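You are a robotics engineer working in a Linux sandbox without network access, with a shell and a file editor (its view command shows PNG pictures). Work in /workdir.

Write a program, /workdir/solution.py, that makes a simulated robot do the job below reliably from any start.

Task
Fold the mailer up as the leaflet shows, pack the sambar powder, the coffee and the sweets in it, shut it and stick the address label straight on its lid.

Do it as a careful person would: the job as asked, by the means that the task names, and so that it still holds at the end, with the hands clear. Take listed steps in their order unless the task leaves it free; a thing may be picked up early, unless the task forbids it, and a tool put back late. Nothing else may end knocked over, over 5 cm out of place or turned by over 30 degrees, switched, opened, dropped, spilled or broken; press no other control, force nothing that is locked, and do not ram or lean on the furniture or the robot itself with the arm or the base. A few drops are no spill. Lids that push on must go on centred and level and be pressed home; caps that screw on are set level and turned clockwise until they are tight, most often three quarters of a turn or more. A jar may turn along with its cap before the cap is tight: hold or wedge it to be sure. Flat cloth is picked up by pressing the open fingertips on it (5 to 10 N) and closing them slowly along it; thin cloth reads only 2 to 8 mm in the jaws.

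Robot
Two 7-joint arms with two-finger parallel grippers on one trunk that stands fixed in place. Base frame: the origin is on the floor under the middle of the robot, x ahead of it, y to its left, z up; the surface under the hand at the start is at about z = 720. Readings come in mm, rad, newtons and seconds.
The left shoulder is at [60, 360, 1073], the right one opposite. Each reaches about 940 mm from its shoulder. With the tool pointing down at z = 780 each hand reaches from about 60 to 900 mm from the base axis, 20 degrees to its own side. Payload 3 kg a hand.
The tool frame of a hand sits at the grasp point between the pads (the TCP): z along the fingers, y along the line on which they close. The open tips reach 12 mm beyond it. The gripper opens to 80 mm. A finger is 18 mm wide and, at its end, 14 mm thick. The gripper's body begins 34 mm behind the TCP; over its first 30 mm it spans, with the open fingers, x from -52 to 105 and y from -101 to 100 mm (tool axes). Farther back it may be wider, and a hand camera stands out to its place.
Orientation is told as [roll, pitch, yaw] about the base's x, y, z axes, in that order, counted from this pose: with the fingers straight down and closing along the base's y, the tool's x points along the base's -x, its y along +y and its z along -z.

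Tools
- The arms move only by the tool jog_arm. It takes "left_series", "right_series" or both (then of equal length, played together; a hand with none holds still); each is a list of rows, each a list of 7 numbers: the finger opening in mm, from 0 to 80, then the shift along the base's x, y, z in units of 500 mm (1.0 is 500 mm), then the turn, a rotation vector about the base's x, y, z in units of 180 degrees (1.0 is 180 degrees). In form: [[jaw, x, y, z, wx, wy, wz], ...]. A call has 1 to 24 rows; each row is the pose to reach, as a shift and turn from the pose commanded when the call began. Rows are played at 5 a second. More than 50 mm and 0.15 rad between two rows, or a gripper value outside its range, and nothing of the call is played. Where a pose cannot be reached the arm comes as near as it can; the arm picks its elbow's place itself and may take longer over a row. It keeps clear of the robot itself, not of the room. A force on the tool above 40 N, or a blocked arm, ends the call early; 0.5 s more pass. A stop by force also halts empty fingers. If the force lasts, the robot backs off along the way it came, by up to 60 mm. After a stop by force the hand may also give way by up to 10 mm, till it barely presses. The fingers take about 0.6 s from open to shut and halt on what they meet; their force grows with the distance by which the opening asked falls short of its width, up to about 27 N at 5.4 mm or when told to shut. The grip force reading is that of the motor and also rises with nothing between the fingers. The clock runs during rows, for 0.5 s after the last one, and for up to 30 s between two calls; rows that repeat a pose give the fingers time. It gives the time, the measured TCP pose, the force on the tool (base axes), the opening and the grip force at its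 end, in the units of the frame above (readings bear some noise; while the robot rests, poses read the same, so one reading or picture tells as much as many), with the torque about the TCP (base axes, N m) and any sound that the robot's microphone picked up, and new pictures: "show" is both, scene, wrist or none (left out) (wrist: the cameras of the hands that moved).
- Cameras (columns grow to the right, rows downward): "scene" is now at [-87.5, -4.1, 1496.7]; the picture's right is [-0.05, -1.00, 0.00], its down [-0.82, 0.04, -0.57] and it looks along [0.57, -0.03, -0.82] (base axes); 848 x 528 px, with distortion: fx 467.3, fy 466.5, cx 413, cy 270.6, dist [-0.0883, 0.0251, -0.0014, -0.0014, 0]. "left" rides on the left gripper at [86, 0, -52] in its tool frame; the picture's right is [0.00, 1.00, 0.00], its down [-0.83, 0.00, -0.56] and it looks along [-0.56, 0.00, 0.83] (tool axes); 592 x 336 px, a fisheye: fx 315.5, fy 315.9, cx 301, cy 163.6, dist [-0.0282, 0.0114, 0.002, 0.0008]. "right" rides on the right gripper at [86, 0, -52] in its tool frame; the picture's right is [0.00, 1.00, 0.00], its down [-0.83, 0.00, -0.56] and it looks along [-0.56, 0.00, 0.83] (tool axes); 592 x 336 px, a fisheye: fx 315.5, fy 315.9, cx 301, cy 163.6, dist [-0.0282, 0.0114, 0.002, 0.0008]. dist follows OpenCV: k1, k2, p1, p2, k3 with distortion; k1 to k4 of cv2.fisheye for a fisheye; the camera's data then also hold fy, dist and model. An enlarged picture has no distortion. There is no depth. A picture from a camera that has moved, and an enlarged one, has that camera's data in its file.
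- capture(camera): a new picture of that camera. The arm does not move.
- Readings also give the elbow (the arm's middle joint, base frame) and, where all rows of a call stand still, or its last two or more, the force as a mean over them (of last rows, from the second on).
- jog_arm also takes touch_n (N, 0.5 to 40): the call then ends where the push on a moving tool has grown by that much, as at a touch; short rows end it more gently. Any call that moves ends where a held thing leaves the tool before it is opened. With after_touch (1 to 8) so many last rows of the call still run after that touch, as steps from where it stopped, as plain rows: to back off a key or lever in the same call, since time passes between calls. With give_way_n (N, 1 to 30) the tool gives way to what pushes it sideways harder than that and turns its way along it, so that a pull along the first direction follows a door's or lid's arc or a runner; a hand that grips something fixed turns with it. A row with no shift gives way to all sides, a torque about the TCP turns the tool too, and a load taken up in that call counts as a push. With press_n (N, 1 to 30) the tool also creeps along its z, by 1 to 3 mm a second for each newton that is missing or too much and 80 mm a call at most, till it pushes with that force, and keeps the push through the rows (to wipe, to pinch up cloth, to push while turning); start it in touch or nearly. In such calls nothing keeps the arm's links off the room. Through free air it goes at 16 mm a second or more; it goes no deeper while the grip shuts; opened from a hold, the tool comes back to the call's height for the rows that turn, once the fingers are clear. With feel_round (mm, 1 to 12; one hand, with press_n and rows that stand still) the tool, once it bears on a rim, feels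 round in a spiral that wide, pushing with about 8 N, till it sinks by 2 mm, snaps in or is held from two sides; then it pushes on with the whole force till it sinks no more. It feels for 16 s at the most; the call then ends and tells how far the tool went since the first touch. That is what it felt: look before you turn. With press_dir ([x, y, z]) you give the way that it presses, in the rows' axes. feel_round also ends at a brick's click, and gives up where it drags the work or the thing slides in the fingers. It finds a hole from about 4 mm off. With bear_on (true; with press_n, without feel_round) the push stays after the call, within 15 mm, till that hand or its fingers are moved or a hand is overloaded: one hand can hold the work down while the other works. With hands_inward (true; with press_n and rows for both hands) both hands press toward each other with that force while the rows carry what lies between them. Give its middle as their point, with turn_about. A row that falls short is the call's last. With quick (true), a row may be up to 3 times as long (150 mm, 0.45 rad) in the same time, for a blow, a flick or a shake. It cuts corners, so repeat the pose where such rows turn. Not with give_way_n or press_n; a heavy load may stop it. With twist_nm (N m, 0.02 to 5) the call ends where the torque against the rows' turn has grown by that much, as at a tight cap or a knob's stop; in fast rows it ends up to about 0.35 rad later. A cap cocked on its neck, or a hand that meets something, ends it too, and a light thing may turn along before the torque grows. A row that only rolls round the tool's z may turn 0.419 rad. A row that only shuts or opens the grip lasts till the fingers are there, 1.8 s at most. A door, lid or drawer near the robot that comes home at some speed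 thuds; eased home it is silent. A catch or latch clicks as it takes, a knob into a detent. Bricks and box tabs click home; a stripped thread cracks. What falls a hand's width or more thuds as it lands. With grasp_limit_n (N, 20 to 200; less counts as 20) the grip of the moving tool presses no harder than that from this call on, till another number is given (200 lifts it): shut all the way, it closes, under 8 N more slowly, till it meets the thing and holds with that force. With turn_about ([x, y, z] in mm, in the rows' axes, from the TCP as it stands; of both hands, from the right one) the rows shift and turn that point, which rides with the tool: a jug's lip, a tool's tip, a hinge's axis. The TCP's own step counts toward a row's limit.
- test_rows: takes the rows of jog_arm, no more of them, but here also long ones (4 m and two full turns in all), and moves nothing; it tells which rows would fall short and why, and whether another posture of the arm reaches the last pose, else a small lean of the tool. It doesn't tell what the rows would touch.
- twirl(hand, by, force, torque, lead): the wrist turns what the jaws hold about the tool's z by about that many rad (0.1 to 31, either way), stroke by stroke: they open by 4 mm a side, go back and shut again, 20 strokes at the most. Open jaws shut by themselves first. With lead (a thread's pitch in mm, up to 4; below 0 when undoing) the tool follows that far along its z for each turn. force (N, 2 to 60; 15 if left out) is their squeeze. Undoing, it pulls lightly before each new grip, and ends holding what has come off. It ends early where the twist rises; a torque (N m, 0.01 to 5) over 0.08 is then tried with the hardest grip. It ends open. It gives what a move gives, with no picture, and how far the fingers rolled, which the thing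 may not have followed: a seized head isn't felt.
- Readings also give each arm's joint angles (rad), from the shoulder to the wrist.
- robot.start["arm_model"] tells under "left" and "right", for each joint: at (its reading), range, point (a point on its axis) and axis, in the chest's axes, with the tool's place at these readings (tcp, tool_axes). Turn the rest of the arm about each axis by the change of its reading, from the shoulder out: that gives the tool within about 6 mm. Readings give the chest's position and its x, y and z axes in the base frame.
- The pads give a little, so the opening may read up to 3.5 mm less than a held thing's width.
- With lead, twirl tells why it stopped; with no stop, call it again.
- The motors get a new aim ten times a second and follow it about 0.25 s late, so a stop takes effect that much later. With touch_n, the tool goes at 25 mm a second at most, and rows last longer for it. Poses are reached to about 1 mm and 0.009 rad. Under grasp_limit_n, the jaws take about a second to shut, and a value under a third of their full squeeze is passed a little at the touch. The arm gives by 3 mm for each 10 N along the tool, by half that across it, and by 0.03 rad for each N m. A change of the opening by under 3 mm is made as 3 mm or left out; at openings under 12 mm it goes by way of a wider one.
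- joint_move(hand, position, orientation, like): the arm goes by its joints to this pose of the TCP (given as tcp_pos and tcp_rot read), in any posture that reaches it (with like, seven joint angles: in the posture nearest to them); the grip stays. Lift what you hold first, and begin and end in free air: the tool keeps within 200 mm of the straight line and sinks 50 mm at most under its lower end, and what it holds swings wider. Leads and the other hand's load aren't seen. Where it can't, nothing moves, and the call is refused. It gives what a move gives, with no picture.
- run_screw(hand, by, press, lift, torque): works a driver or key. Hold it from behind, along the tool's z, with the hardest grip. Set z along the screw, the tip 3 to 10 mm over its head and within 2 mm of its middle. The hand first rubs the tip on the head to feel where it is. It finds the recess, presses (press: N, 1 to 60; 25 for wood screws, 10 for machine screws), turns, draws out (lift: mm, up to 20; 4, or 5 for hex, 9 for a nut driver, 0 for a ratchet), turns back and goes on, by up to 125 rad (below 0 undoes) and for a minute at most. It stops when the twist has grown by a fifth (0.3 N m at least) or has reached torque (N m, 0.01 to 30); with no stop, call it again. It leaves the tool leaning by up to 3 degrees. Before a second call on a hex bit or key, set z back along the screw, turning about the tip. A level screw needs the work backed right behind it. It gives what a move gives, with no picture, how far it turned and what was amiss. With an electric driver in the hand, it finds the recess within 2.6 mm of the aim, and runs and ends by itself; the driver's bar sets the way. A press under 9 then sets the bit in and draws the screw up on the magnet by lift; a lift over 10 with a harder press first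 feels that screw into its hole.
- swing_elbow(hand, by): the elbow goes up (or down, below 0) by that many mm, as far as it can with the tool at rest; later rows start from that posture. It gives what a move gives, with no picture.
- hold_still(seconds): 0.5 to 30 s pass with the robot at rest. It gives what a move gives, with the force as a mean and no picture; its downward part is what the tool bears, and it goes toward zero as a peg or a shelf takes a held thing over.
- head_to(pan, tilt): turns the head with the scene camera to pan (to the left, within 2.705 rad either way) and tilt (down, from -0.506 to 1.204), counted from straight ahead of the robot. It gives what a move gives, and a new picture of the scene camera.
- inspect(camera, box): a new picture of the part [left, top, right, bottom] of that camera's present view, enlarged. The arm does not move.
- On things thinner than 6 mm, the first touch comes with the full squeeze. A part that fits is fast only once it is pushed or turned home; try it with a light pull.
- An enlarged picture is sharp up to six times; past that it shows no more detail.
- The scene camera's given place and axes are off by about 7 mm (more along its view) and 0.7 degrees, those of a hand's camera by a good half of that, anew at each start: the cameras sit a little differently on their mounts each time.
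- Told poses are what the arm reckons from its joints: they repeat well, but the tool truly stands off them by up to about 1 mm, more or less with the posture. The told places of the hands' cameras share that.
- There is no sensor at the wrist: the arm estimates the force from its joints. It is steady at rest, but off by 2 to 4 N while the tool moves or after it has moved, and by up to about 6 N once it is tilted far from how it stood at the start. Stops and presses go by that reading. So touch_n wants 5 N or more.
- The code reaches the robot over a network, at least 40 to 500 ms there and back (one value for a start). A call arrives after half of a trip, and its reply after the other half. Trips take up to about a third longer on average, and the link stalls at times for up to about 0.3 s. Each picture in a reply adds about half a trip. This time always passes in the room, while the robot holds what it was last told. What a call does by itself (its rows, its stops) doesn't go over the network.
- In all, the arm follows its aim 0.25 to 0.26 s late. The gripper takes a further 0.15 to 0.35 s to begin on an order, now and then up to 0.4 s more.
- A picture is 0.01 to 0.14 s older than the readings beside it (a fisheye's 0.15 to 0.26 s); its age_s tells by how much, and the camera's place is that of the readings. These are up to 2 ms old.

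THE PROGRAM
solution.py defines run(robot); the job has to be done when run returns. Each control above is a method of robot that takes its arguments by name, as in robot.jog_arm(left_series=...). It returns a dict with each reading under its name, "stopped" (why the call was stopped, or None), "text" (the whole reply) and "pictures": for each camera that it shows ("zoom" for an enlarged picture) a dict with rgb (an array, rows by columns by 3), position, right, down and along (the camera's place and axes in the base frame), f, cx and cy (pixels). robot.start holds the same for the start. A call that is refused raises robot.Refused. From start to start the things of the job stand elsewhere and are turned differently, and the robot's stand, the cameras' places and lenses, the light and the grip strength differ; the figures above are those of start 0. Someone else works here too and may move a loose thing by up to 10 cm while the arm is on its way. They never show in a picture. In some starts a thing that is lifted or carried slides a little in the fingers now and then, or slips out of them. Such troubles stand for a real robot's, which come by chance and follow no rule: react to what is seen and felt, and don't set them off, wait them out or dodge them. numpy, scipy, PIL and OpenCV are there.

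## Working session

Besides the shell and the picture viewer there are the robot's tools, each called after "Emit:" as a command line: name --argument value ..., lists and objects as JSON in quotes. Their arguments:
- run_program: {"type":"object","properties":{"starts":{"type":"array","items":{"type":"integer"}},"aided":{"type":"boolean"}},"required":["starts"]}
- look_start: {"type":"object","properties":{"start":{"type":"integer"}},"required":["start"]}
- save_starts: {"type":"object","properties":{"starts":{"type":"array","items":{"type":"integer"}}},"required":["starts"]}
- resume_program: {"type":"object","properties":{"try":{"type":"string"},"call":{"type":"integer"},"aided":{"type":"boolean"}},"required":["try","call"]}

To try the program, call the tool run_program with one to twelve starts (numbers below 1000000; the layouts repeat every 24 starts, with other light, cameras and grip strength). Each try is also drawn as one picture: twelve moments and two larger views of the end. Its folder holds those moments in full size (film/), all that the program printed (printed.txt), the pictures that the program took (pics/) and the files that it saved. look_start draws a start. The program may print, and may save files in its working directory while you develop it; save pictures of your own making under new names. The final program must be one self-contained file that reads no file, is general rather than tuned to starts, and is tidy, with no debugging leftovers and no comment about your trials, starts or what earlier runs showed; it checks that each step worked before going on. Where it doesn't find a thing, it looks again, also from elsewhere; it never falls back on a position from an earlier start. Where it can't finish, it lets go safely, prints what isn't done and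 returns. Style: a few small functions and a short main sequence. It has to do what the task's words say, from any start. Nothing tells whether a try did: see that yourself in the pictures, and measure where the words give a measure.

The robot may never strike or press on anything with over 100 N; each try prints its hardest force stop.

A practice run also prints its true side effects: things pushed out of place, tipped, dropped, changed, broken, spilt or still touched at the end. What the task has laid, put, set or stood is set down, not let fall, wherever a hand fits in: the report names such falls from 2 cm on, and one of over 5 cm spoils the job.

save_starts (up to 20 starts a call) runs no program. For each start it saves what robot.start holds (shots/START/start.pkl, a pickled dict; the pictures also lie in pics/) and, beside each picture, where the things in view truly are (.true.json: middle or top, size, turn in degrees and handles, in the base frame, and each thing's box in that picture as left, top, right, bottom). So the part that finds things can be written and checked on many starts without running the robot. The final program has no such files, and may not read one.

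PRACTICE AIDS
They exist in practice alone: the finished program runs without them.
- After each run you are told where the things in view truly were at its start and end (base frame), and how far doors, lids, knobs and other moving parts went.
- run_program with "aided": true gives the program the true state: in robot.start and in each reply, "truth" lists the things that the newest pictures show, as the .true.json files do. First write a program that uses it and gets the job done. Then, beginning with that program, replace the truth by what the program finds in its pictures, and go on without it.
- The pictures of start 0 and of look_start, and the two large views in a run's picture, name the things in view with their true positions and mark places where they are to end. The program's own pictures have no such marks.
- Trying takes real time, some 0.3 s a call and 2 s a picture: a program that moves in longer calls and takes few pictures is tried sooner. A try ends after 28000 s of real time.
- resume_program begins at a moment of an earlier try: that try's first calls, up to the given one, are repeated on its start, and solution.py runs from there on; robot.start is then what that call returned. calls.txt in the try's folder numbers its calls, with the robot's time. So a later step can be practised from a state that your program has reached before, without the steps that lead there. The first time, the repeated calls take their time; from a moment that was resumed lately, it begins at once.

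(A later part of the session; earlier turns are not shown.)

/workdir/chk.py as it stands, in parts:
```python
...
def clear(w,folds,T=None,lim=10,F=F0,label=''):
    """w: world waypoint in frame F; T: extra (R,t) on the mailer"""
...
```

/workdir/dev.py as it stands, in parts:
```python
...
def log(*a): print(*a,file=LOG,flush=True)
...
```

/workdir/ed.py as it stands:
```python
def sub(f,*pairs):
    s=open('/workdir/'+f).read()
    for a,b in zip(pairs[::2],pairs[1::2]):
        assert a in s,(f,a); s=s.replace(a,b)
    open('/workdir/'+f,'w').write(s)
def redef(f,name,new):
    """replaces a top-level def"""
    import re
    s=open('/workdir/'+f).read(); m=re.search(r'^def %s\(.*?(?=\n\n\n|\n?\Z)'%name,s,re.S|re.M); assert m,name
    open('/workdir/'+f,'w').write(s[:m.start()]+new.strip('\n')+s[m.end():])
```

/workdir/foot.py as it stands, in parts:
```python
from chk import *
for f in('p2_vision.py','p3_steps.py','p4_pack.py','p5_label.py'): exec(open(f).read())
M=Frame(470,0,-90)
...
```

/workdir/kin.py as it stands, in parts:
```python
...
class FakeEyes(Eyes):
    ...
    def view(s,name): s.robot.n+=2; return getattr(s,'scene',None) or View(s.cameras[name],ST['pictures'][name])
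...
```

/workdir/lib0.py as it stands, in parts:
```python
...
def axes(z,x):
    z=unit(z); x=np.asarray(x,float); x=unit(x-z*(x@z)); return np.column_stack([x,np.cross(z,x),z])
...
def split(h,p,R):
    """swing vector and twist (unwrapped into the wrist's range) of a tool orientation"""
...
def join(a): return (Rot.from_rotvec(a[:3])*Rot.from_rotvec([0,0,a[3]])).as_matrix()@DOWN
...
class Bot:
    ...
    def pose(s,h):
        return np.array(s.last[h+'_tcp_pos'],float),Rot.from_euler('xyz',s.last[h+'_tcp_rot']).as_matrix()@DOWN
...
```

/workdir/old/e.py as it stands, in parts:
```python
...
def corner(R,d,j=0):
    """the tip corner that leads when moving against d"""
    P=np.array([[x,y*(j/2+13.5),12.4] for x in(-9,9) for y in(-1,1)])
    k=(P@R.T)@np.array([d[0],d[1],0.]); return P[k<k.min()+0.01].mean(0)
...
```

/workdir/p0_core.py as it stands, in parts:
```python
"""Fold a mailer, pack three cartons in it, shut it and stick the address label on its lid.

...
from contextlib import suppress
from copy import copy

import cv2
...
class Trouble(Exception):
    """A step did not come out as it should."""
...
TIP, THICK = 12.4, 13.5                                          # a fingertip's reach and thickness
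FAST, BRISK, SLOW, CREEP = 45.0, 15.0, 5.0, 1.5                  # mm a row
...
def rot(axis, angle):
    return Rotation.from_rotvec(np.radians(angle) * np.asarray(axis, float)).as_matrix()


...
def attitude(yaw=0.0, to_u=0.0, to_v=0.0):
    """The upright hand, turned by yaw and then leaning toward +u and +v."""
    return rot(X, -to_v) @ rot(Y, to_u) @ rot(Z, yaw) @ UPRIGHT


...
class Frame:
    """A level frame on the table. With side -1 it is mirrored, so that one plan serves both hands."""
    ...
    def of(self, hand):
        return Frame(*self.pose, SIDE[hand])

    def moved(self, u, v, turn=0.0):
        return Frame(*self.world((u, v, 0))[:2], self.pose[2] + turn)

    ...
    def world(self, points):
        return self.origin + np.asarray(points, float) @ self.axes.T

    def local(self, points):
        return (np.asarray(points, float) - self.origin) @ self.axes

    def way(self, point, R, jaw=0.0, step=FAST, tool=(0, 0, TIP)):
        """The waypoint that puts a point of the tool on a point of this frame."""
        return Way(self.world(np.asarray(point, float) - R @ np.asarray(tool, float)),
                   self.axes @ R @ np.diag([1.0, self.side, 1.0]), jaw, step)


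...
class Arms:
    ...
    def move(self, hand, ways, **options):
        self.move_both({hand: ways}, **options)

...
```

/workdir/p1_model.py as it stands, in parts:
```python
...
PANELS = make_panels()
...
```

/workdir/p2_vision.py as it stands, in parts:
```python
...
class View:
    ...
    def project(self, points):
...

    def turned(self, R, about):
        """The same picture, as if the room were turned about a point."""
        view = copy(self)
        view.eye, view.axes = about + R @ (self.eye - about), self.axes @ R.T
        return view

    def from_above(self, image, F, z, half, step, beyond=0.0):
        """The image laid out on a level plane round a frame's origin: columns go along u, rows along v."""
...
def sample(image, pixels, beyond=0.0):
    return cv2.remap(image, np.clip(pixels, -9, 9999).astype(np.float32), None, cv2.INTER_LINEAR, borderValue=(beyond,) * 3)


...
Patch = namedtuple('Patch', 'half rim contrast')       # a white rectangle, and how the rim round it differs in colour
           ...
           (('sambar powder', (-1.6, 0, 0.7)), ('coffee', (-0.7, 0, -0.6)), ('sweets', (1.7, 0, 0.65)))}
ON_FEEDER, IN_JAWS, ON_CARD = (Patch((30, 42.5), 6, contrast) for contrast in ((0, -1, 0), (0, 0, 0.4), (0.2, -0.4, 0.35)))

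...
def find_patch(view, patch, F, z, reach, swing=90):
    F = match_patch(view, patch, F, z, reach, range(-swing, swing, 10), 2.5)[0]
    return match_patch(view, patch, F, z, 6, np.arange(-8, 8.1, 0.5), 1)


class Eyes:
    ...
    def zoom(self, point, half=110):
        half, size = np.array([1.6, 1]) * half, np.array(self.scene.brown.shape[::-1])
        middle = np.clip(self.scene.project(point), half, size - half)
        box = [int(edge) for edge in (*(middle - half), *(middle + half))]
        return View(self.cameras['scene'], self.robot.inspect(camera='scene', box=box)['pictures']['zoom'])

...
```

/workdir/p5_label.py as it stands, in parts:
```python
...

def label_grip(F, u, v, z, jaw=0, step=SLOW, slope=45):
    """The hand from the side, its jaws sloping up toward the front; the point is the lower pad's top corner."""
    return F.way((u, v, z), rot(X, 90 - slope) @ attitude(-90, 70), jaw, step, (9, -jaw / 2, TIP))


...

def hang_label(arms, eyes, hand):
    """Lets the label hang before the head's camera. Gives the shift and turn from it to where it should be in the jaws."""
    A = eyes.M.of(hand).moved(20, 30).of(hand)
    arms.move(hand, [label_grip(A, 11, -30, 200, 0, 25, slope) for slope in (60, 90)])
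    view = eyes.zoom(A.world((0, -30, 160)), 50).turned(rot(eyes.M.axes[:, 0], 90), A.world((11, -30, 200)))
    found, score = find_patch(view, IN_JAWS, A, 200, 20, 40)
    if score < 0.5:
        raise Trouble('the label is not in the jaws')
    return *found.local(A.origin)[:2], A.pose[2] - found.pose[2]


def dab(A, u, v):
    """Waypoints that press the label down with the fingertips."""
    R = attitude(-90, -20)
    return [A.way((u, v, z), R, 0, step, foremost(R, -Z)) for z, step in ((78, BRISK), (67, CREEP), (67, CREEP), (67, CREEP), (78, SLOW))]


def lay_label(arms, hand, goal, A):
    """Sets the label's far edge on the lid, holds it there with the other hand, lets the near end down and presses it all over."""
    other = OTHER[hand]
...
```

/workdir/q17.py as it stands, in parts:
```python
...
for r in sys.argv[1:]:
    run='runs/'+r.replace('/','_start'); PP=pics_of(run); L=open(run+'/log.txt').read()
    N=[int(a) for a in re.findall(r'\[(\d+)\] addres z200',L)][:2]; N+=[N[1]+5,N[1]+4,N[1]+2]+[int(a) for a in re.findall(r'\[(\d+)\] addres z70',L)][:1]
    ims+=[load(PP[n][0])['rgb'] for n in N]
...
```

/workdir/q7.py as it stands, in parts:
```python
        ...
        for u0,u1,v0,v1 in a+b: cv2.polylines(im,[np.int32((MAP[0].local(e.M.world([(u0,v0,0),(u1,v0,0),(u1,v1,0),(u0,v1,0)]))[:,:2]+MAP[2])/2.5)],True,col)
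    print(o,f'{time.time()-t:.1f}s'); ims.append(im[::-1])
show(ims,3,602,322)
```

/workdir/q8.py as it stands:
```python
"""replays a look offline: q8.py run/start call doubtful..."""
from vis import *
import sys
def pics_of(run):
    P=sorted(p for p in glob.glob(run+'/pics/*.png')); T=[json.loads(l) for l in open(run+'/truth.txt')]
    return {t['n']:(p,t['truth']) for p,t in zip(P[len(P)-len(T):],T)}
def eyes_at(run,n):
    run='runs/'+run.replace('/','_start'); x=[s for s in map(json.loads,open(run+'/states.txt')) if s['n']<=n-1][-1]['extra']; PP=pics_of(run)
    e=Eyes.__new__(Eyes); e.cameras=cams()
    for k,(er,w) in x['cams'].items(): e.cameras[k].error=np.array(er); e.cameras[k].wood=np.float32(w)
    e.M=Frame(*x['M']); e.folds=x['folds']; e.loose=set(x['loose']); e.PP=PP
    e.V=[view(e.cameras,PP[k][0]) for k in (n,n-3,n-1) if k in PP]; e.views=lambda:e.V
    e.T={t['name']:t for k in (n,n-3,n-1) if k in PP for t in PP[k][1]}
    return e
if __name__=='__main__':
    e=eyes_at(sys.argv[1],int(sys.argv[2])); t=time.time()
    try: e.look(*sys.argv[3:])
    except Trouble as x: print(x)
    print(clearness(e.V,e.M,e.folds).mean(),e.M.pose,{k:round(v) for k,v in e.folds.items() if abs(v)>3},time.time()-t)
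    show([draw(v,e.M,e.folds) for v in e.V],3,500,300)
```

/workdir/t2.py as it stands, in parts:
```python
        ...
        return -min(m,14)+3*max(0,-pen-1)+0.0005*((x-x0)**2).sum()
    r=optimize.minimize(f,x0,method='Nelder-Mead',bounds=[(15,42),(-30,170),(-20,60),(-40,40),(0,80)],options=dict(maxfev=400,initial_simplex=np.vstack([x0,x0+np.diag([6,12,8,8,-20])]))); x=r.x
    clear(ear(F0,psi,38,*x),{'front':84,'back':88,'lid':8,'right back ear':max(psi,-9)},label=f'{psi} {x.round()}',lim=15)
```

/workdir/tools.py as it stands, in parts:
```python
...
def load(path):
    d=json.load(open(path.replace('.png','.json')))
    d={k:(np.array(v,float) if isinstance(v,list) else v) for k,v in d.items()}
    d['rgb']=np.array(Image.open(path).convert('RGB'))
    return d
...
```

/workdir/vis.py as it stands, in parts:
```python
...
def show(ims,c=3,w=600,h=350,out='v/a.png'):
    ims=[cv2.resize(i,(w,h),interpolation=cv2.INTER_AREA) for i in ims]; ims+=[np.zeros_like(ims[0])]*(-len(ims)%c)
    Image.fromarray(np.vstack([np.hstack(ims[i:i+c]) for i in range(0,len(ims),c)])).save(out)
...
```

View /workdir/v/a.png

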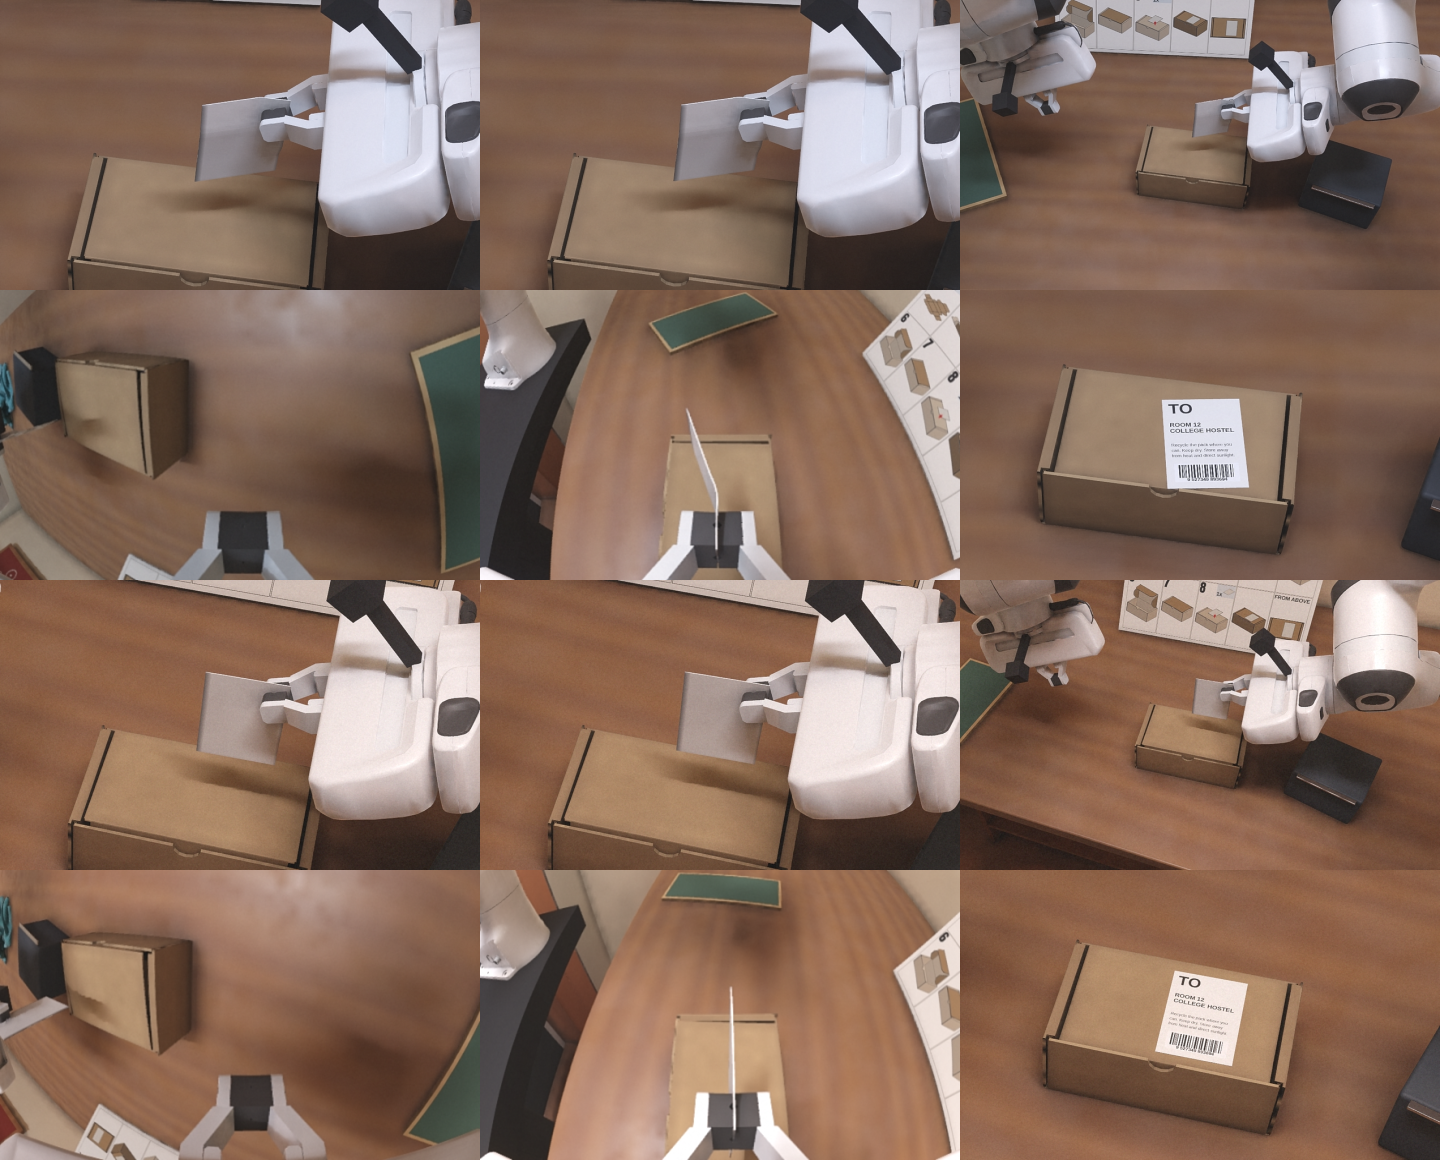

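```bash
cd /workdir && export OMP_NUM_THREADS=1 && cat > q18.py <<'E'
from q8 import *
import re
for r in sys.argv[1:]:
    run='runs/'+r.replace('/','_start'); L=open(run+'/log.txt').read()
    for n in [int(a) for a in re.findall(r'\[(\d+)\] addres z200',L)][:2]:
        e=eyes_at(r,n); A=e.M.moved(20,30); v=e.V[0]; t=time.time(); o=[]
        for tw in range(-24,25,3):
            F,s=find_patch(v.turned(rot(e.M.axes[:,0],90)@rot(Z,-tw),A.world((11,-30,200))),IN_JAWS,A,200,20,40)
            o.append((s,tw,*A.local(F.origin)[:2],F.pose[2]-A.pose[2]))
        T=e.T['address label']
        print(r,n,np.round(max(o),2),' '.join(f'{x[0]*100:.0f}' for x in o),f'{time.time()-t:.1f}s',A.local(T['centre']).round(1),round(T['yaw']-A.pose[2],1),T['tilt'],T.get('size'))
E
python3 q18.py 083/24 084/25 084/28 084/30 084/31 085/35 085/50 085/53 085/56; tail -1 runs/085_start35/truth.txt | python3 -c "
import sys,json
print([t for t in json.loads(sys.stdin.read())['truth'] if 'address' in t['name']])"
```

```text
083/24 483 [ 0.78 -3.    3.96  9.04 -2.5 ] 67 69 70 72 73 75 77 78 77 75 71 67 63 62 62 62 62 2.7s [  3.5 -31.  163. ] -0.1 90 [60.0, 85.0, 0.0]
083/24 485 [ 0.78 -3.    3.43  7.97 -2.  ] 67 69 71 72 74 75 77 78 78 75 71 66 63 62 62 62 62 2.7s [  3.6 -30.  162. ] -0.1 90 [60.0, 85.0, 0.0]
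084/25 502 [0.77 0.   1.   2.51 0.5 ] 66 66 67 68 70 72 74 76 77 76 73 71 68 67 66 65 63 3.0s [  0.4 -30.1 168. ] 0.5 90 [60.0, 85.0, 0.0]
084/25 504 [0.76 0.   0.99 3.51 0.5 ] 65 66 67 68 69 71 73 76 76 75 72 69 67 65 65 64 63 2.9s [  0.4 -30.1 168. ] 0.5 90 [60.0, 85.0, 0.0]
084/28 542 [ 0.76  0.   -1.48  6.52  1.  ] 66 68 69 70 71 73 74 76 76 75 72 68 65 64 64 64 63 2.8s [ -1.4 -30.3 165. ] 0.5 90 [60.0, 85.0, 0.0]
084/28 544 [ 0.76  0.   -1.47  6.53  1.5 ] 66 68 69 70 71 73 74 76 76 75 72 68 65 64 65 64 63 2.9s [ -0.4 -30.3 164. ] -0.5 90 [60.0, 85.0, 0.0]
084/30 496 [ 0.77 -3.   -0.99  6.49  0.5 ] 66 68 70 72 74 75 77 77 77 76 74 72 70 69 69 67 65 2.9s [  0.5 -29.5 165. ] 0.7 90 [60.0, 85.0, 0.0]
084/30 498 [ 0.77 -3.   -1.49  6.51  0.5 ] 67 69 71 73 75 76 77 77 77 76 74 72 70 69 68 67 65 2.9s [ -0.5 -29.5 165. ] 0.7 90 [60.0, 85.0, 0.0]
084/31 520 [  0.73  -3.     2.78   7.13 -10.5 ] 61 61 63 66 68 70 72 73 72 70 67 65 65 64 63 61 59 2.8s [  3.4 -30.5 164. ] 0.8 90 [60.0, 85.0, 0.0]
084/31 522 [  0.73  -3.     3.76   6.95 -10.  ] 61 62 64 66 69 71 72 73 72 69 67 64 64 64 63 61 59 2.9s [  4.4 -30.6 165. ] 0.8 90 [60.0, 85.0, 0.0]
085/35 518 [ 0.74 24.   -1.5  -2.5   0.  ] 53 54 55 55 55 55 56 57 59 61 63 65 67 70 73 74 74 2.8s [  0.8 -31.4 170. ] 19.9 85 [60.0, 85.0, 0.0]
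085/35 521 [ 0.74 24.   -2.5  -3.5   0.  ] 53 54 55 55 55 55 55 57 59 61 63 65 67 70 72 74 74 2.7s [  0.8 -31.4 170. ] 19.9 85 [60.0, 85.0, 0.0]
085/50 490 [0.77 0.   0.   6.5  0.  ] 64 67 69 71 73 75 76 77 77 76 73 71 69 69 68 66 64 2.7s [ -0.5 -30.4 164. ] 0.1 90 [60.0, 85.0, 0.0]
085/50 493 [ 0.77 -3.   -0.02  6.5  -1.  ] 64 67 69 71 73 75 76 77 77 76 73 71 69 69 67 65 64 2.7s [ -0.5 -30.4 164. ] 0.1 90 [60.0, 85.0, 0.0]
085/53 491 [ 0.76  0.   -0.    6.    0.  ] 60 63 65 68 70 72 74 76 76 75 73 71 68 67 66 63 61 2.7s [ -0.1 -30.8 165. ] -0.2 90 [60.0, 85.0, 0.0]
085/53 494 [0.77 0.   0.99 6.01 0.5 ] 61 64 66 69 71 73 75 77 77 77 74 71 69 68 67 64 62 2.7s [ -0.1 -30.8 165. ] -0.2 90 [60.0, 85.0, 0.0]
085/56 555 [ 0.76 -3.   -0.    2.5  -2.  ] 64 66 69 70 72 74 75 76 76 74 73 71 71 70 68 66 65 2.6s [  1.1 -29.9 169. ] 0.1 90 [60.0, 85.0, 0.0]
085/56 558 [ 0.77  0.   -0.03  1.5  -1.5 ] 65 66 69 71 72 74 76 76 77 75 74 73 72 70 69 67 65 2.6s [  1.1 -29.9 169. ] 0.1 90 [60.0, 85.0, 0.0]
[{'name': 'address label', 'centre': [491.0, -13.0, 790.0], 'size': [60.0, 85.0, 0.0], 'yaw': -82.0, 'tilt': 3, 'foot_top_z': [787.0, 792.0]}]
```

```bash
cd /workdir && export OMP_NUM_THREADS=1 && cat > q18.py <<'E'
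from q8 import *
import re
def slip_in_jaws(view, A):
    u, v = np.mgrid[-36:37, -48.5:49].reshape(2, -1)
    u, v = (part[(u < 3) | (v > 0)] for part in (u, v))
    rim = np.clip(np.maximum(abs(u) - 30, abs(v) - 42.5) + 0.5, 0, 1)
    warmth=view.colours[..., 2].copy()
    def unlike(slip):
        points = np.c_[u - 11 + slip[0], 0 * u, slip[1] - 36.5 - v] @ rot(slip[2:], 1).T + (11, -30, 200)
        return -np.corrcoef(sample(warmth, view.project(A.world(points[None])))[0], rim)[0, 1]
    best = optimize.minimize(unlike, np.zeros(5), method='Nelder-Mead', options={'initial_simplex': 8 * np.eye(6, 5), 'xatol': 0.1})
    return best.x, -best.fun, best.nfev
for r in sys.argv[1:]:
    run='runs/'+r.replace('/','_start'); L=open(run+'/log.txt').read()
    for n in [int(a) for a in re.findall(r'\[(\d+)\] addres z200',L)][1:3]:
        e=eyes_at(r,n); A=e.M.moved(20,30); v=e.V[0]; t=time.time(); o=[]
        x,s,k=slip_in_jaws(v,A)
        T=e.T['address label']
        print(r,n,x.round(1),f'{s:.2f} {k} {time.time()-t:.1f}s',A.local(T['centre']).round(1),round(T['yaw']-A.pose[2],1),T['tilt'])
E
python3 q18.py 083/24 084/25 084/28 084/30 084/31 085/35 085/50 085/53 085/56; ls runs/084_start31; cat chk.py | head -40
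```

```text
083/24 485 [ 1.9  0.2 -1.4 -2.   0.1] 0.96 160 0.1s [  3.6 -30.  162. ] -0.1 90
084/25 504 [ 0.4  4.3 -1.   0.3  1.3] 0.95 114 0.0s [  0.4 -30.1 168. ] 0.5 90
084/28 544 [-0.5  0.5 -1.1  1.6  0.7] 0.94 108 0.0s [ -0.4 -30.3 164. ] -0.5 90
084/30 498 [-0.4  2.  -1.8  1.1  0.9] 0.95 129 0.1s [ -0.5 -29.5 165. ] 0.7 90
084/31 522 [-1.   2.2 -1.5 -8.4  0.6] 0.91 164 0.1s [  4.4 -30.6 165. ] 0.8 90
085/35 521 [-1.   8.   2.5  0.6 20.4] 0.92 116 0.0s [  0.8 -31.4 170. ] 19.9 85
085/35 554 [ 5.5 -0.7  2.4  0.1  8.7] -0.14 134 0.1s [  4.5 -35.5  70. ] 9.8 3
085/50 493 [-0.1  1.4 -1.  -0.4  0.5] 0.94 95 0.0s [ -0.5 -30.4 164. ] 0.1 90
085/53 494 [ 0.8  1.6 -1.   0.1  0.8] 0.94 93 0.0s [ -0.1 -30.8 165. ] -0.2 90
085/56 558 [-0.5  5.4 -0.9 -1.2  0.1] 0.94 143 0.1s [  1.1 -29.9 169. ] 0.1 90
calls.txt
film
film.png
log.txt
pics
printed.txt
room.npy
solution.py
states.txt
truth.txt
"""offline clearance + arm checks"""
exec(open('/workdir/p0_core.py').read()); exec(open('/workdir/p1_model.py').read())
import pickle
_S={}
for n,(par,pt,ax,ol) in PANELS.items():
    ol=np.array(ol,float); P=[]
    for a,b in zip(ol,np.roll(ol,-1,0)): P+=list(np.linspace(a,b,int(np.linalg.norm(b-a)/1.5)+2))
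    lo,hi=ol.min(0),ol.max(0)
    P+=[(u,v) for u in np.arange(lo[0],hi[0],3) for v in np.arange(lo[1],hi[1],3) if cv2.pointPolygonTest(ol.astype(np.float32),(float(u),float(v)),False)>0]
    _S[n]=np.c_[np.array(P),np.full(len(P),1.5)]
def sbox(q,lo,hi):
    d=np.maximum(np.array(lo)-q,q-np.array(hi)); return np.linalg.norm(np.maximum(d,0),axis=1)+np.minimum(d.max(1),0)
BOX={'palm':[((-21,-101,-60),(21,101,-34)),((-31,-101,-100),(31,101,-60))],'block':[((-52,-16,-82),(-28,16,-45))],'cam':[((75,-16,-85),(108,16,-50)),((25,-7,-85),(75,7,-58))]}
def sdf(q,j):
    o={k:np.min([sbox(q,*b) for b in B],0) for k,B in BOX.items()}
    for nm,s in(('fout',-1),('fin',1)):
        y=s*q[:,1]-j/2; d=np.c_[np.abs(q[:,0])-9,np.maximum(-y,(y-13.5-0.31*(12.4-q[:,2]))*0.955),np.maximum(q[:,2]-12.4,-34-q[:,2])]
        o[nm]=np.linalg.norm(np.maximum(d,0),axis=1)+np.minimum(d.max(1),0)
    d=np.c_[np.hypot(q[:,0],q[:,1])-np.where(q[:,2]<-150,55,44),np.maximum(q[:,2]+100,-290-q[:,2])]
    o['wrist']=np.linalg.norm(np.maximum(d,0),axis=1)+np.minimum(d.max(1),0)
    return o
def hand_pts(j):
    P=[(x,y,z) for B in BOX.values() for lo,hi in B for x in(lo[0],hi[0]) for y in(lo[1],hi[1]) for z in(lo[2],hi[2])]
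    return np.array(P,float)
F0=Frame(0,0,0)
def clear(w,folds,T=None,lim=10,F=F0,label=''):
    """w: world waypoint in frame F; T: extra (R,t) on the mailer"""
    po=panel_poses(folds); out=[]
    for n in PANELS:
        R,t=po[n]; P=_S[n]@R.T+t
        if T: P=P@T[0].T+T[1]
        q=(F.world(P)-w.p)@w.R
        for k,d in sdf(q,w.jaw).items():
            if d.min()-1.5<lim: out.append((d.min()-1.5,k,n))
    H=F.local(hand_pts(w.jaw)@w.R.T+w.p); low=H[H[:,2]<80]
    print(label,f'zmin {H[:,2].min():.0f} umax(z<80) {low[:,0].max() if len(low) else 0:.0f} |',', '.join(f'{k}-{n.replace("right ","R").replace("left ","L")} {d:.0f}' for d,k,n in sorted(out)))
AM=pickle.load(open('/workdir/shots/5/start.pkl','rb'))['arm_model']
def fk(hand,q):
    m=AM[hand]; R=np.eye(3); t=np.zeros(3); A=[];P=[]
    for i in range(7):
```

```bash
cd /workdir && export OMP_NUM_THREADS=1 && python3 - <<'E'
from ed import *
sub('p2_vision.py',"ON_FEEDER, IN_JAWS, ON_CARD = (Patch((30, 42.5), 6, contrast) for contrast in ((0, -1, 0), (0, 0, 0.4), (0.2, -0.4, 0.35)))",
"ON_FEEDER, ON_CARD = (Patch((30, 42.5), 6, contrast) for contrast in ((0, -1, 0), (0.2, -0.4, 0.35)))",
'''    def turned(self, R, about):
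        """The same picture, as if the room were turned about a point."""
        view = copy(self)
        view.eye, view.axes = about + R @ (self.eye - about), self.axes @ R.T
        return view

''','')
sub('p0_core.py','from copy import copy\n','')
redef('p5_label.py','label_grip','''
def label_grip(F, u, v, z, jaw=0, step=SLOW, slope=45, slip=np.zeros(5)):
    """The hand from the side, the label in its jaws sloping up toward the front; the point is the lower pad's top corner."""
    R = rot(X, 90 - slope)
    return F.way((u, v, z) - R @ (slip[0], 0, slip[1]), R @ rot(slip[2:], -1) @ attitude(-90, 70), jaw, step, (9, -jaw / 2, TIP))
''')
redef('p5_label.py','hang_label','''
def hang_label(arms, eyes, hand):
    """Lets the label hang before the head's camera. Gives its slip in the jaws: two shifts and three turns."""
    A = eyes.M.of(hand).moved(20, 30).of(hand)
    arms.move(hand, [label_grip(A, 11, -30, 200, 0, 25, slope) for slope in (60, 90)])
    view = eyes.zoom(A.world((0, -30, 160)), 50)
    u, v = np.mgrid[-36:37, -48.5:49]
    u, v = (part[(u < 3) | (v > 0)] for part in (u, v))
    rim = np.clip(np.maximum(abs(u) - 30, abs(v) - 42.5) + 0.5, 0, 1)

    def unlike(slip):
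        points = np.dstack([u - 11 + slip[0], 0 * u, slip[1] - 36.5 - v]) @ rot(slip[2:], -1) + (11, -30, 200)
        return -np.corrcoef(sample(view.colours, view.project(A.world(points)))[0, :, 2], rim)[0, 1]

    best = optimize.minimize(unlike, np.zeros(5), method='Nelder-Mead', options={'initial_simplex': 8 * np.eye(6, 5), 'xatol': 0.1})
    if not best.fun < -0.65:
        raise Trouble('the label is not in the jaws')
    return best.x
''')
E
cat > t5.py <<'E'
exec(open('/workdir/chk.py').read().split('AM=pickle')[0]); exec(open('/workdir/p5_label.py').read())
folds={n:90 for n in PANELS if n!='base'}
A=Frame(0,0,0).moved(20,-2)
for slip in ((0,0,0,0,0),(0,8,2,0,20),(0,0,0,0,-20),(0,0,0,12,0),(0,0,0,-12,0),(0,0,15,0,0),(0,0,-15,0,0)):
    print(slip)
    for v,z,s,j in ((-6,130,45,0),(-15,118,52,0),(-14,110,66,0),(-12,106,76,0),(-62,100,76,60)):
        clear(label_grip(A,11,v-6.5,z,j,3,s,np.array(slip,float)),folds,lim=14,label=f'   {s}')
E
python3 t5.py | cut -c1-130
```

```text
(0, 0, 0, 0, 0)
   45 zmin 50 umax(z<80) 150 | palm-front 1, palm-Router 2, palm-Rinner 3, palm-Rtop 3, palm-Rfront ear 4, palm-lid 4, palm-tuck 7
   52 zmin 46 umax(z<80) 150 | palm-front 5, palm-Router 6, palm-Rinner 7, palm-Rtop 7, palm-Rfront ear 8, palm-lid 8, palm-tuck 1
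   66 zmin 57 umax(z<80) 150 | block-Rtop 10, block-Router 10, palm-front 10, palm-Rinner 11, palm-Rtop 11, palm-Router 11, palm-l
   76 zmin 66 umax(z<80) 141 | block-Router 9, block-Rtop 9, block-Rfront ear 13, palm-front 13, palm-Rinner 13, palm-Rtop 13
   76 zmin 67 umax(z<80) 141 | block-Router 9, block-Rtop 9, block-front 13, block-Rfront ear 13
(0, 8, 2, 0, 20)
   45 zmin 31 umax(z<80) 128 | palm-front -4, palm-Router -4, palm-tuck -2, palm-Rtop -2, palm-lid -2, palm-Rfront ear -1, block-R
   52 zmin 29 umax(z<80) 139 | block-Router -3, block-Rtop -3, palm-front -1, block-Rfront ear -0, palm-lid 1, palm-tuck 1, palm-R
   66 zmin 44 umax(z<80) 139 | block-Router -4, block-Rtop -4, block-Rfront ear -1, block-Rinner 2, palm-front 3, block-front 4, p
   76 zmin 53 umax(z<80) 139 | block-Router -4, block-Rtop -4, block-Rfront ear -1, block-front 0, block-Rinner 2, palm-front 6, b
   76 zmin 52 umax(z<80) 150 | palm-Router 10, palm-front 11, palm-Rtop 11, block-Router 12, palm-Rinner 12, fout-front 13, palm-R
(0, 0, 0, 0, -20)
   45 zmin 67 umax(z<80) 142 | 
   52 zmin 61 umax(z<80) 142 | palm-Router 14, palm-Rtop 14
   66 zmin 68 umax(z<80) 142 | palm-Router 14
   76 zmin 72 umax(z<80) 142 | block-Rtop 7, block-Router 7, block-Rback ear 12, block-Rinner 12
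   76 zmin 73 umax(z<80) 132 | block-Router 2, block-Rtop 2, block-Rinner 6, block-Rfront ear 9, block-Rwing 9, block-lid 9
(0, 0, 0, 12, 0)
   45 zmin 58 umax(z<80) 148 | palm-front 12, palm-Router 12, palm-Rinner 14, palm-Rtop 14
   52 zmin 55 umax(z<80) 148 | 
   66 zmin 68 umax(z<80) 114 | 
   76 zmin 81 umax(z<80) 0 | 
   76 zmin 82 umax(z<80) 0 | 
(0, 0, 0, -12, 0)
   45 zmin 38 umax(z<80) 148 | palm-Router -10, palm-front -9, palm-Rtop -8, palm-Rfront ear -8, palm-Rinner -7, palm-lid -3, palm
   52 zmin 33 umax(z<80) 148 | palm-Router -5, palm-front -5, palm-Rinner -4, palm-Rtop -4, palm-Rfront ear -3, palm-lid -2, palm-
   66 zmin 42 umax(z<80) 148 | palm-front -1, palm-Router -0, block-Router -0, block-Rtop -0, palm-Rinner 0, palm-Rtop 0, palm-lid
   76 zmin 51 umax(z<80) 148 | block-Router -1, block-Rtop -1, palm-front 2, block-Rfront ear 3, palm-Router 3, palm-Rinner 3, pal
   76 zmin 53 umax(z<80) 148 | block-Router -1, block-Rtop -1, block-Rfront ear 3, block-front 5, block-Rinner 6, palm-front 8, pa
(0, 0, 15, 0, 0)
   45 zmin 68 umax(z<80) 113 | 
   52 zmin 67 umax(z<80) 150 | block-Router 13, block-Rtop 13
   66 zmin 70 umax(z<80) 106 | block-Rtop 10, block-Router 10
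   76 zmin 68 umax(z<80) 106 | block-Rtop 10, block-Router 10, block-Rfront ear 14
   76 zmin 62 umax(z<80) 141 | block-Rtop 7, block-Router 7, block-front 11, fin-lid 11, block-Rfront ear 11, palm-Rinner 14, palm
(0, 0, -15, 0, 0)
   45 zmin 36 umax(z<80) 150 | palm-Router -14, palm-Rtop -13, palm-front -12, palm-Rfront ear -12, palm-Rinner -7, palm-lid -3, p
   52 zmin 30 umax(z<80) 150 | palm-front -8, palm-Router -7, palm-Rfront ear -6, palm-Rtop -6, palm-Rinner -5, palm-lid 0, palm-R
   66 zmin 36 umax(z<80) 150 | palm-front -2, palm-Router -1, palm-Rinner -1, palm-Rtop -1, palm-Rfront ear 1, palm-lid 2, palm-Rw
   76 zmin 46 umax(z<80) 150 | palm-front 2, palm-Rinner 3, palm-Rtop 3, palm-Router 3, palm-lid 4, palm-Rfront ear 5, palm-Rwing 
   76 zmin 54 umax(z<80) 150 | block-Router 12, block-Rtop 12
```

```bash
cd /workdir && export OMP_NUM_THREADS=1 && python3 - <<'E'
import json,glob
f=sorted(glob.glob('shots/0/pics/*true.json')); 
for t in json.load(open(f[-1])):
    if not t['name'].startswith('mailer '): print(str(t)[:200])
E
cat > t5.py <<'E'
exec(open('/workdir/chk.py').read().split('AM=pickle')[0]); exec(open('/workdir/p5_label.py').read().replace('attitude(-90, 70)','attitude(-90, 64)'))
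folds={n:90 for n in PANELS if n!='base'}
A=Frame(0,0,0).moved(24,0)
for slip in ((0,0,0,0,0),(0,8,2,0,20),(0,0,0,0,-20),(0,0,0,-12,0),(0,0,-15,0,0)):
    print(slip)
    for v,z,s,j in ((-4,137,55,0),(-20,118,62,0),(-20.5,107,76,0),(-70,102,76,60)):
        clear(label_grip(A,11,v,z,j,3,s,np.array(slip,float)),folds,lim=20,label=f'   {s}')
E
python3 t5.py | cut -c1-80
```

```text
(0, 0, 0, 0, 0)
   55 zmin 74 umax(z<80) 118 | palm-Router 17, palm-front 18, palm-Rtop 19, palm
   62 zmin 65 umax(z<80) 118 | palm-Router 17, palm-front 18, palm-Rtop 19, palm
   76 zmin 74 umax(z<80) 118 | fout-lid 17, block-Rtop 18, block-Router 18, palm
   76 zmin 77 umax(z<80) 113 | fout-front 19, block-Router 19, block-Rtop 19
(0, 8, 2, 0, 20)
   55 zmin 60 umax(z<80) 112 | palm-front 13, palm-Router 14, block-Rtop 14, blo
   62 zmin 53 umax(z<80) 134 | block-Rtop 5, block-Router 5, block-Rfront ear 9,
   76 zmin 61 umax(z<80) 134 | block-Router 4, block-Rtop 4, block-front 7, bloc
   76 zmin 62 umax(z<80) 145 | fout-front 14, fout-tuck 17, fout-lid 17, palm-Ro
(0, 0, 0, 0, -20)
   55 zmin 88 umax(z<80) 0 | 
   62 zmin 76 umax(z<80) 121 | 
   76 zmin 81 umax(z<80) 0 | fout-lid 18, block-Rtop 19, block-Router 19
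   76 zmin 83 umax(z<80) 0 | block-Rtop 15, block-Router 15, fout-front 18, bloc
(0, 0, 0, -12, 0)
   55 zmin 62 umax(z<80) 154 | palm-Router 7, palm-front 7, palm-Rtop 8, palm-Ri
   62 zmin 52 umax(z<80) 154 | palm-front 7, palm-Router 7, palm-Rtop 8, palm-Ri
   76 zmin 59 umax(z<80) 154 | block-Rtop 8, block-Router 8, palm-front 8, palm-
   76 zmin 61 umax(z<80) 154 | block-Router 8, block-Rtop 8, block-Rfront ear 12
(0, 0, -15, 0, 0)
   55 zmin 55 umax(z<80) 154 | palm-Router -3, palm-front -2, palm-Rfront ear -2
   62 zmin 44 umax(z<80) 154 | palm-Router 3, palm-front 4, palm-Rfront ear 5, p
   76 zmin 52 umax(z<80) 154 | palm-Router 7, palm-front 8, palm-Rtop 9, palm-Ri
   76 zmin 62 umax(z<80) 154 | fout-front 18, fout-lid 20, fout-tuck 20Traceback (most recent call last):
  File "<stdin>", line 4, in <module>
TypeError: string indices must be integers, not 'str'
```

View /workdir/start0/pics/000_scene.png

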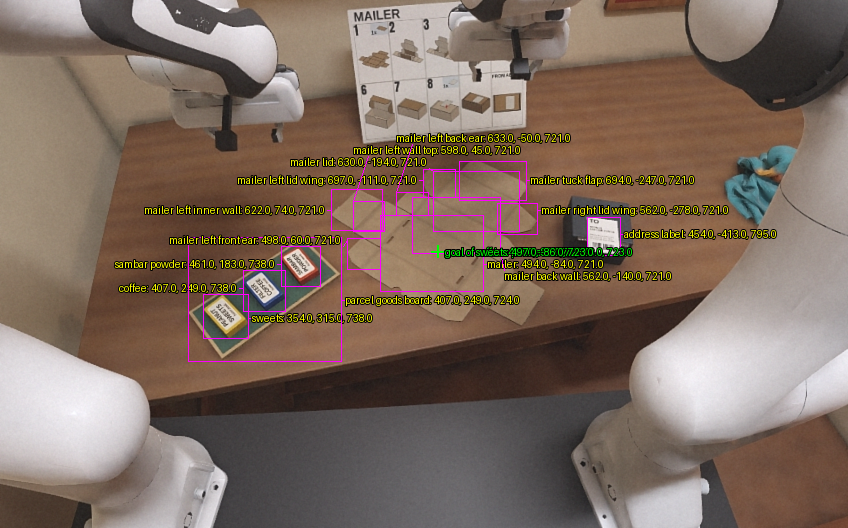

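```bash
cd /workdir && export OMP_NUM_THREADS=1 && ls runs/00[1-3]*/pics | head -12; python3 - <<'E'
from q8 import *
ims=[]
for r,n,b in (('085_start35',526,(0.42,0,0.62,0.2)),('085_start56',563,(0.58,0.05,0.78,0.25))):
    im=load(pics_of('runs/'+r)[n][0])['rgb']; h,w=im.shape[:2]; ims.append(im[int(b[1]*h):int(b[3]*h),int(b[0]*w):int(b[2]*w)])
p=sorted(glob.glob('runs/00[1-3]*/pics/*zoom.png'))
ims+=[load(q)['rgb'] for q in p[:1]]
show(ims,3,500,310)
E
```

```text
ls: cannot access 'runs/00[1-3]*/pics': No such file or directory
```

View /workdir/v/a.png

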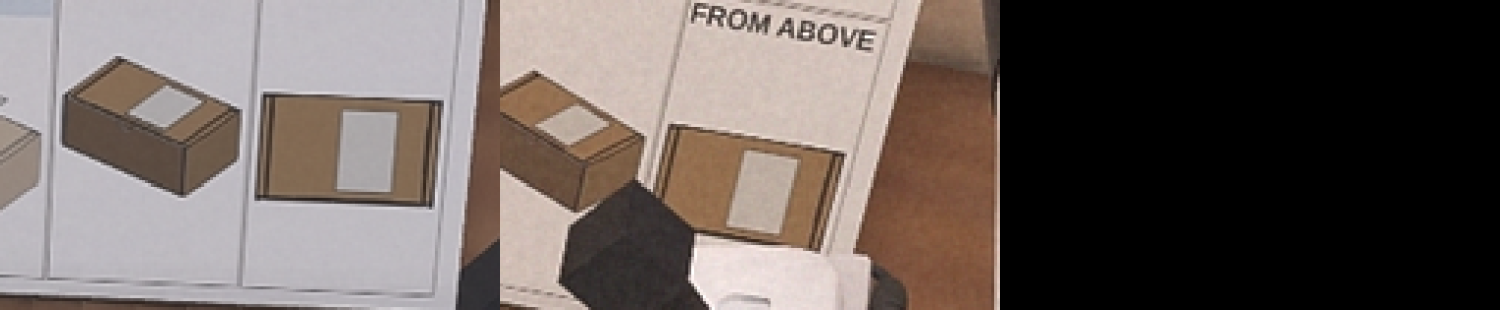

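```bash
cd /workdir && export OMP_NUM_THREADS=1 && python3 - <<'E'
from q8 import *
ims=[]
for s in range(24,36):
    p=sorted(glob.glob(f'runs/069_start{s}/pics/*scene.png'))[-1]; im=load(p)['rgb']
    g=im[:200].astype(int); m=np.uint8((g.max(2)-g.min(2)<28)&(g.min(2)>135)); m=cv2.morphologyEx(m,cv2.MORPH_CLOSE,np.ones((5,5)))
    e=cv2.blur(np.float32(cv2.Canny(im[:200],40,90)>0)*m,(120,70)); y,x=np.unravel_index(e.argmax(),e.shape)
    ims.append(im[max(0,y-10):y+70,x:x+130])
show([cv2.resize(i,None,fx=3,fy=3,interpolation=cv2.INTER_CUBIC) for i in ims],4,330,200)
E
cat > t5.py <<'E'
for lean in (64,55,48):
  exec(open('/workdir/chk.py').read().split('AM=pickle')[0]); exec(open('/workdir/p5_label.py').read().replace('attitude(-90, 70)','attitude(-90, %d)'%lean))
  folds={n:90 for n in PANELS if n!='base'}
  for u in (18,-18):
    A=Frame(0,0,0).moved(u,0); print(lean,u)
    for v,z,s,j in ((-4,137,55,0),(-20,118,62,0),(-20.5,107,76,0),(-70,102,76,60)):
        clear(label_grip(A,11,v,z,j,3,s),folds,lim=40,label=f'   {s}')
E
python3 t5.py | cut -c1-70
```

```text
64 18
   55 zmin 74 umax(z<80) 112 | palm-front 18, palm-Router 19, palm-Rin
   62 zmin 65 umax(z<80) 112 | palm-front 18, block-Router 18, block-R
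   76 zmin 74 umax(z<80) 112 | block-Router 13, block-Rtop 13, block-R
   76 zmin 77 umax(z<80) 107 | block-Rtop 14, block-Router 14, block-f
64 -18
   55 zmin 74 umax(z<80) 76 | palm-front 18, palm-tuck 20, palm-lid 20
   62 zmin 65 umax(z<80) 76 | block-lid 13, block-Rwing 16, block-Rinn
   76 zmin 74 umax(z<80) 76 | block-lid 3, block-Rwing 7, block-Rinner
   76 zmin 77 umax(z<80) 71 | block-lid 5, block-tuck 5, block-front 7
55 18
   55 zmin 81 umax(z<80) 0 | palm-front 27, palm-Router 27, palm-Rinne
   62 zmin 72 umax(z<80) 111 | palm-front 27, palm-Router 27, palm-Rin
   76 zmin 85 umax(z<80) 0 | fout-lid 19, fin-lid 21, block-Router 23,
   76 zmin 87 umax(z<80) 0 | fout-front 20, fout-tuck 22, fout-lid 22,
55 -18
   55 zmin 81 umax(z<80) 0 | palm-front 27, palm-tuck 29, palm-lid 29,
   62 zmin 72 umax(z<80) 75 | block-lid 24, block-Rwing 25, block-Rtop
   76 zmin 85 umax(z<80) 0 | block-lid 15, block-Rwing 16, block-Rinne
   76 zmin 87 umax(z<80) 0 | block-front 17, block-tuck 18, block-lid 
48 18
   55 zmin 86 umax(z<80) 0 | palm-front 33, palm-Router 33, palm-Rinne
   62 zmin 78 umax(z<80) 84 | fout-lid 31, palm-front 34, palm-Router 
   76 zmin 91 umax(z<80) 0 | fout-lid 20, fin-lid 23, fout-tuck 29, fo
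   76 zmin 93 umax(z<80) 0 | fout-front 21, fout-lid 24, fout-tuck 24,
48 -18
   55 zmin 86 umax(z<80) 0 | palm-front 33, palm-lid 36, palm-tuck 36
   62 zmin 78 umax(z<80) 48 | fout-lid 31, block-lid 33, block-Rwing 3
   76 zmin 91 umax(z<80) 0 | fout-lid 20, fin-lid 23, block-lid 25, bl
   76 zmin 93 umax(z<80) 0 | fout-front 21, fout-tuck 24, fout-lid 24,
```

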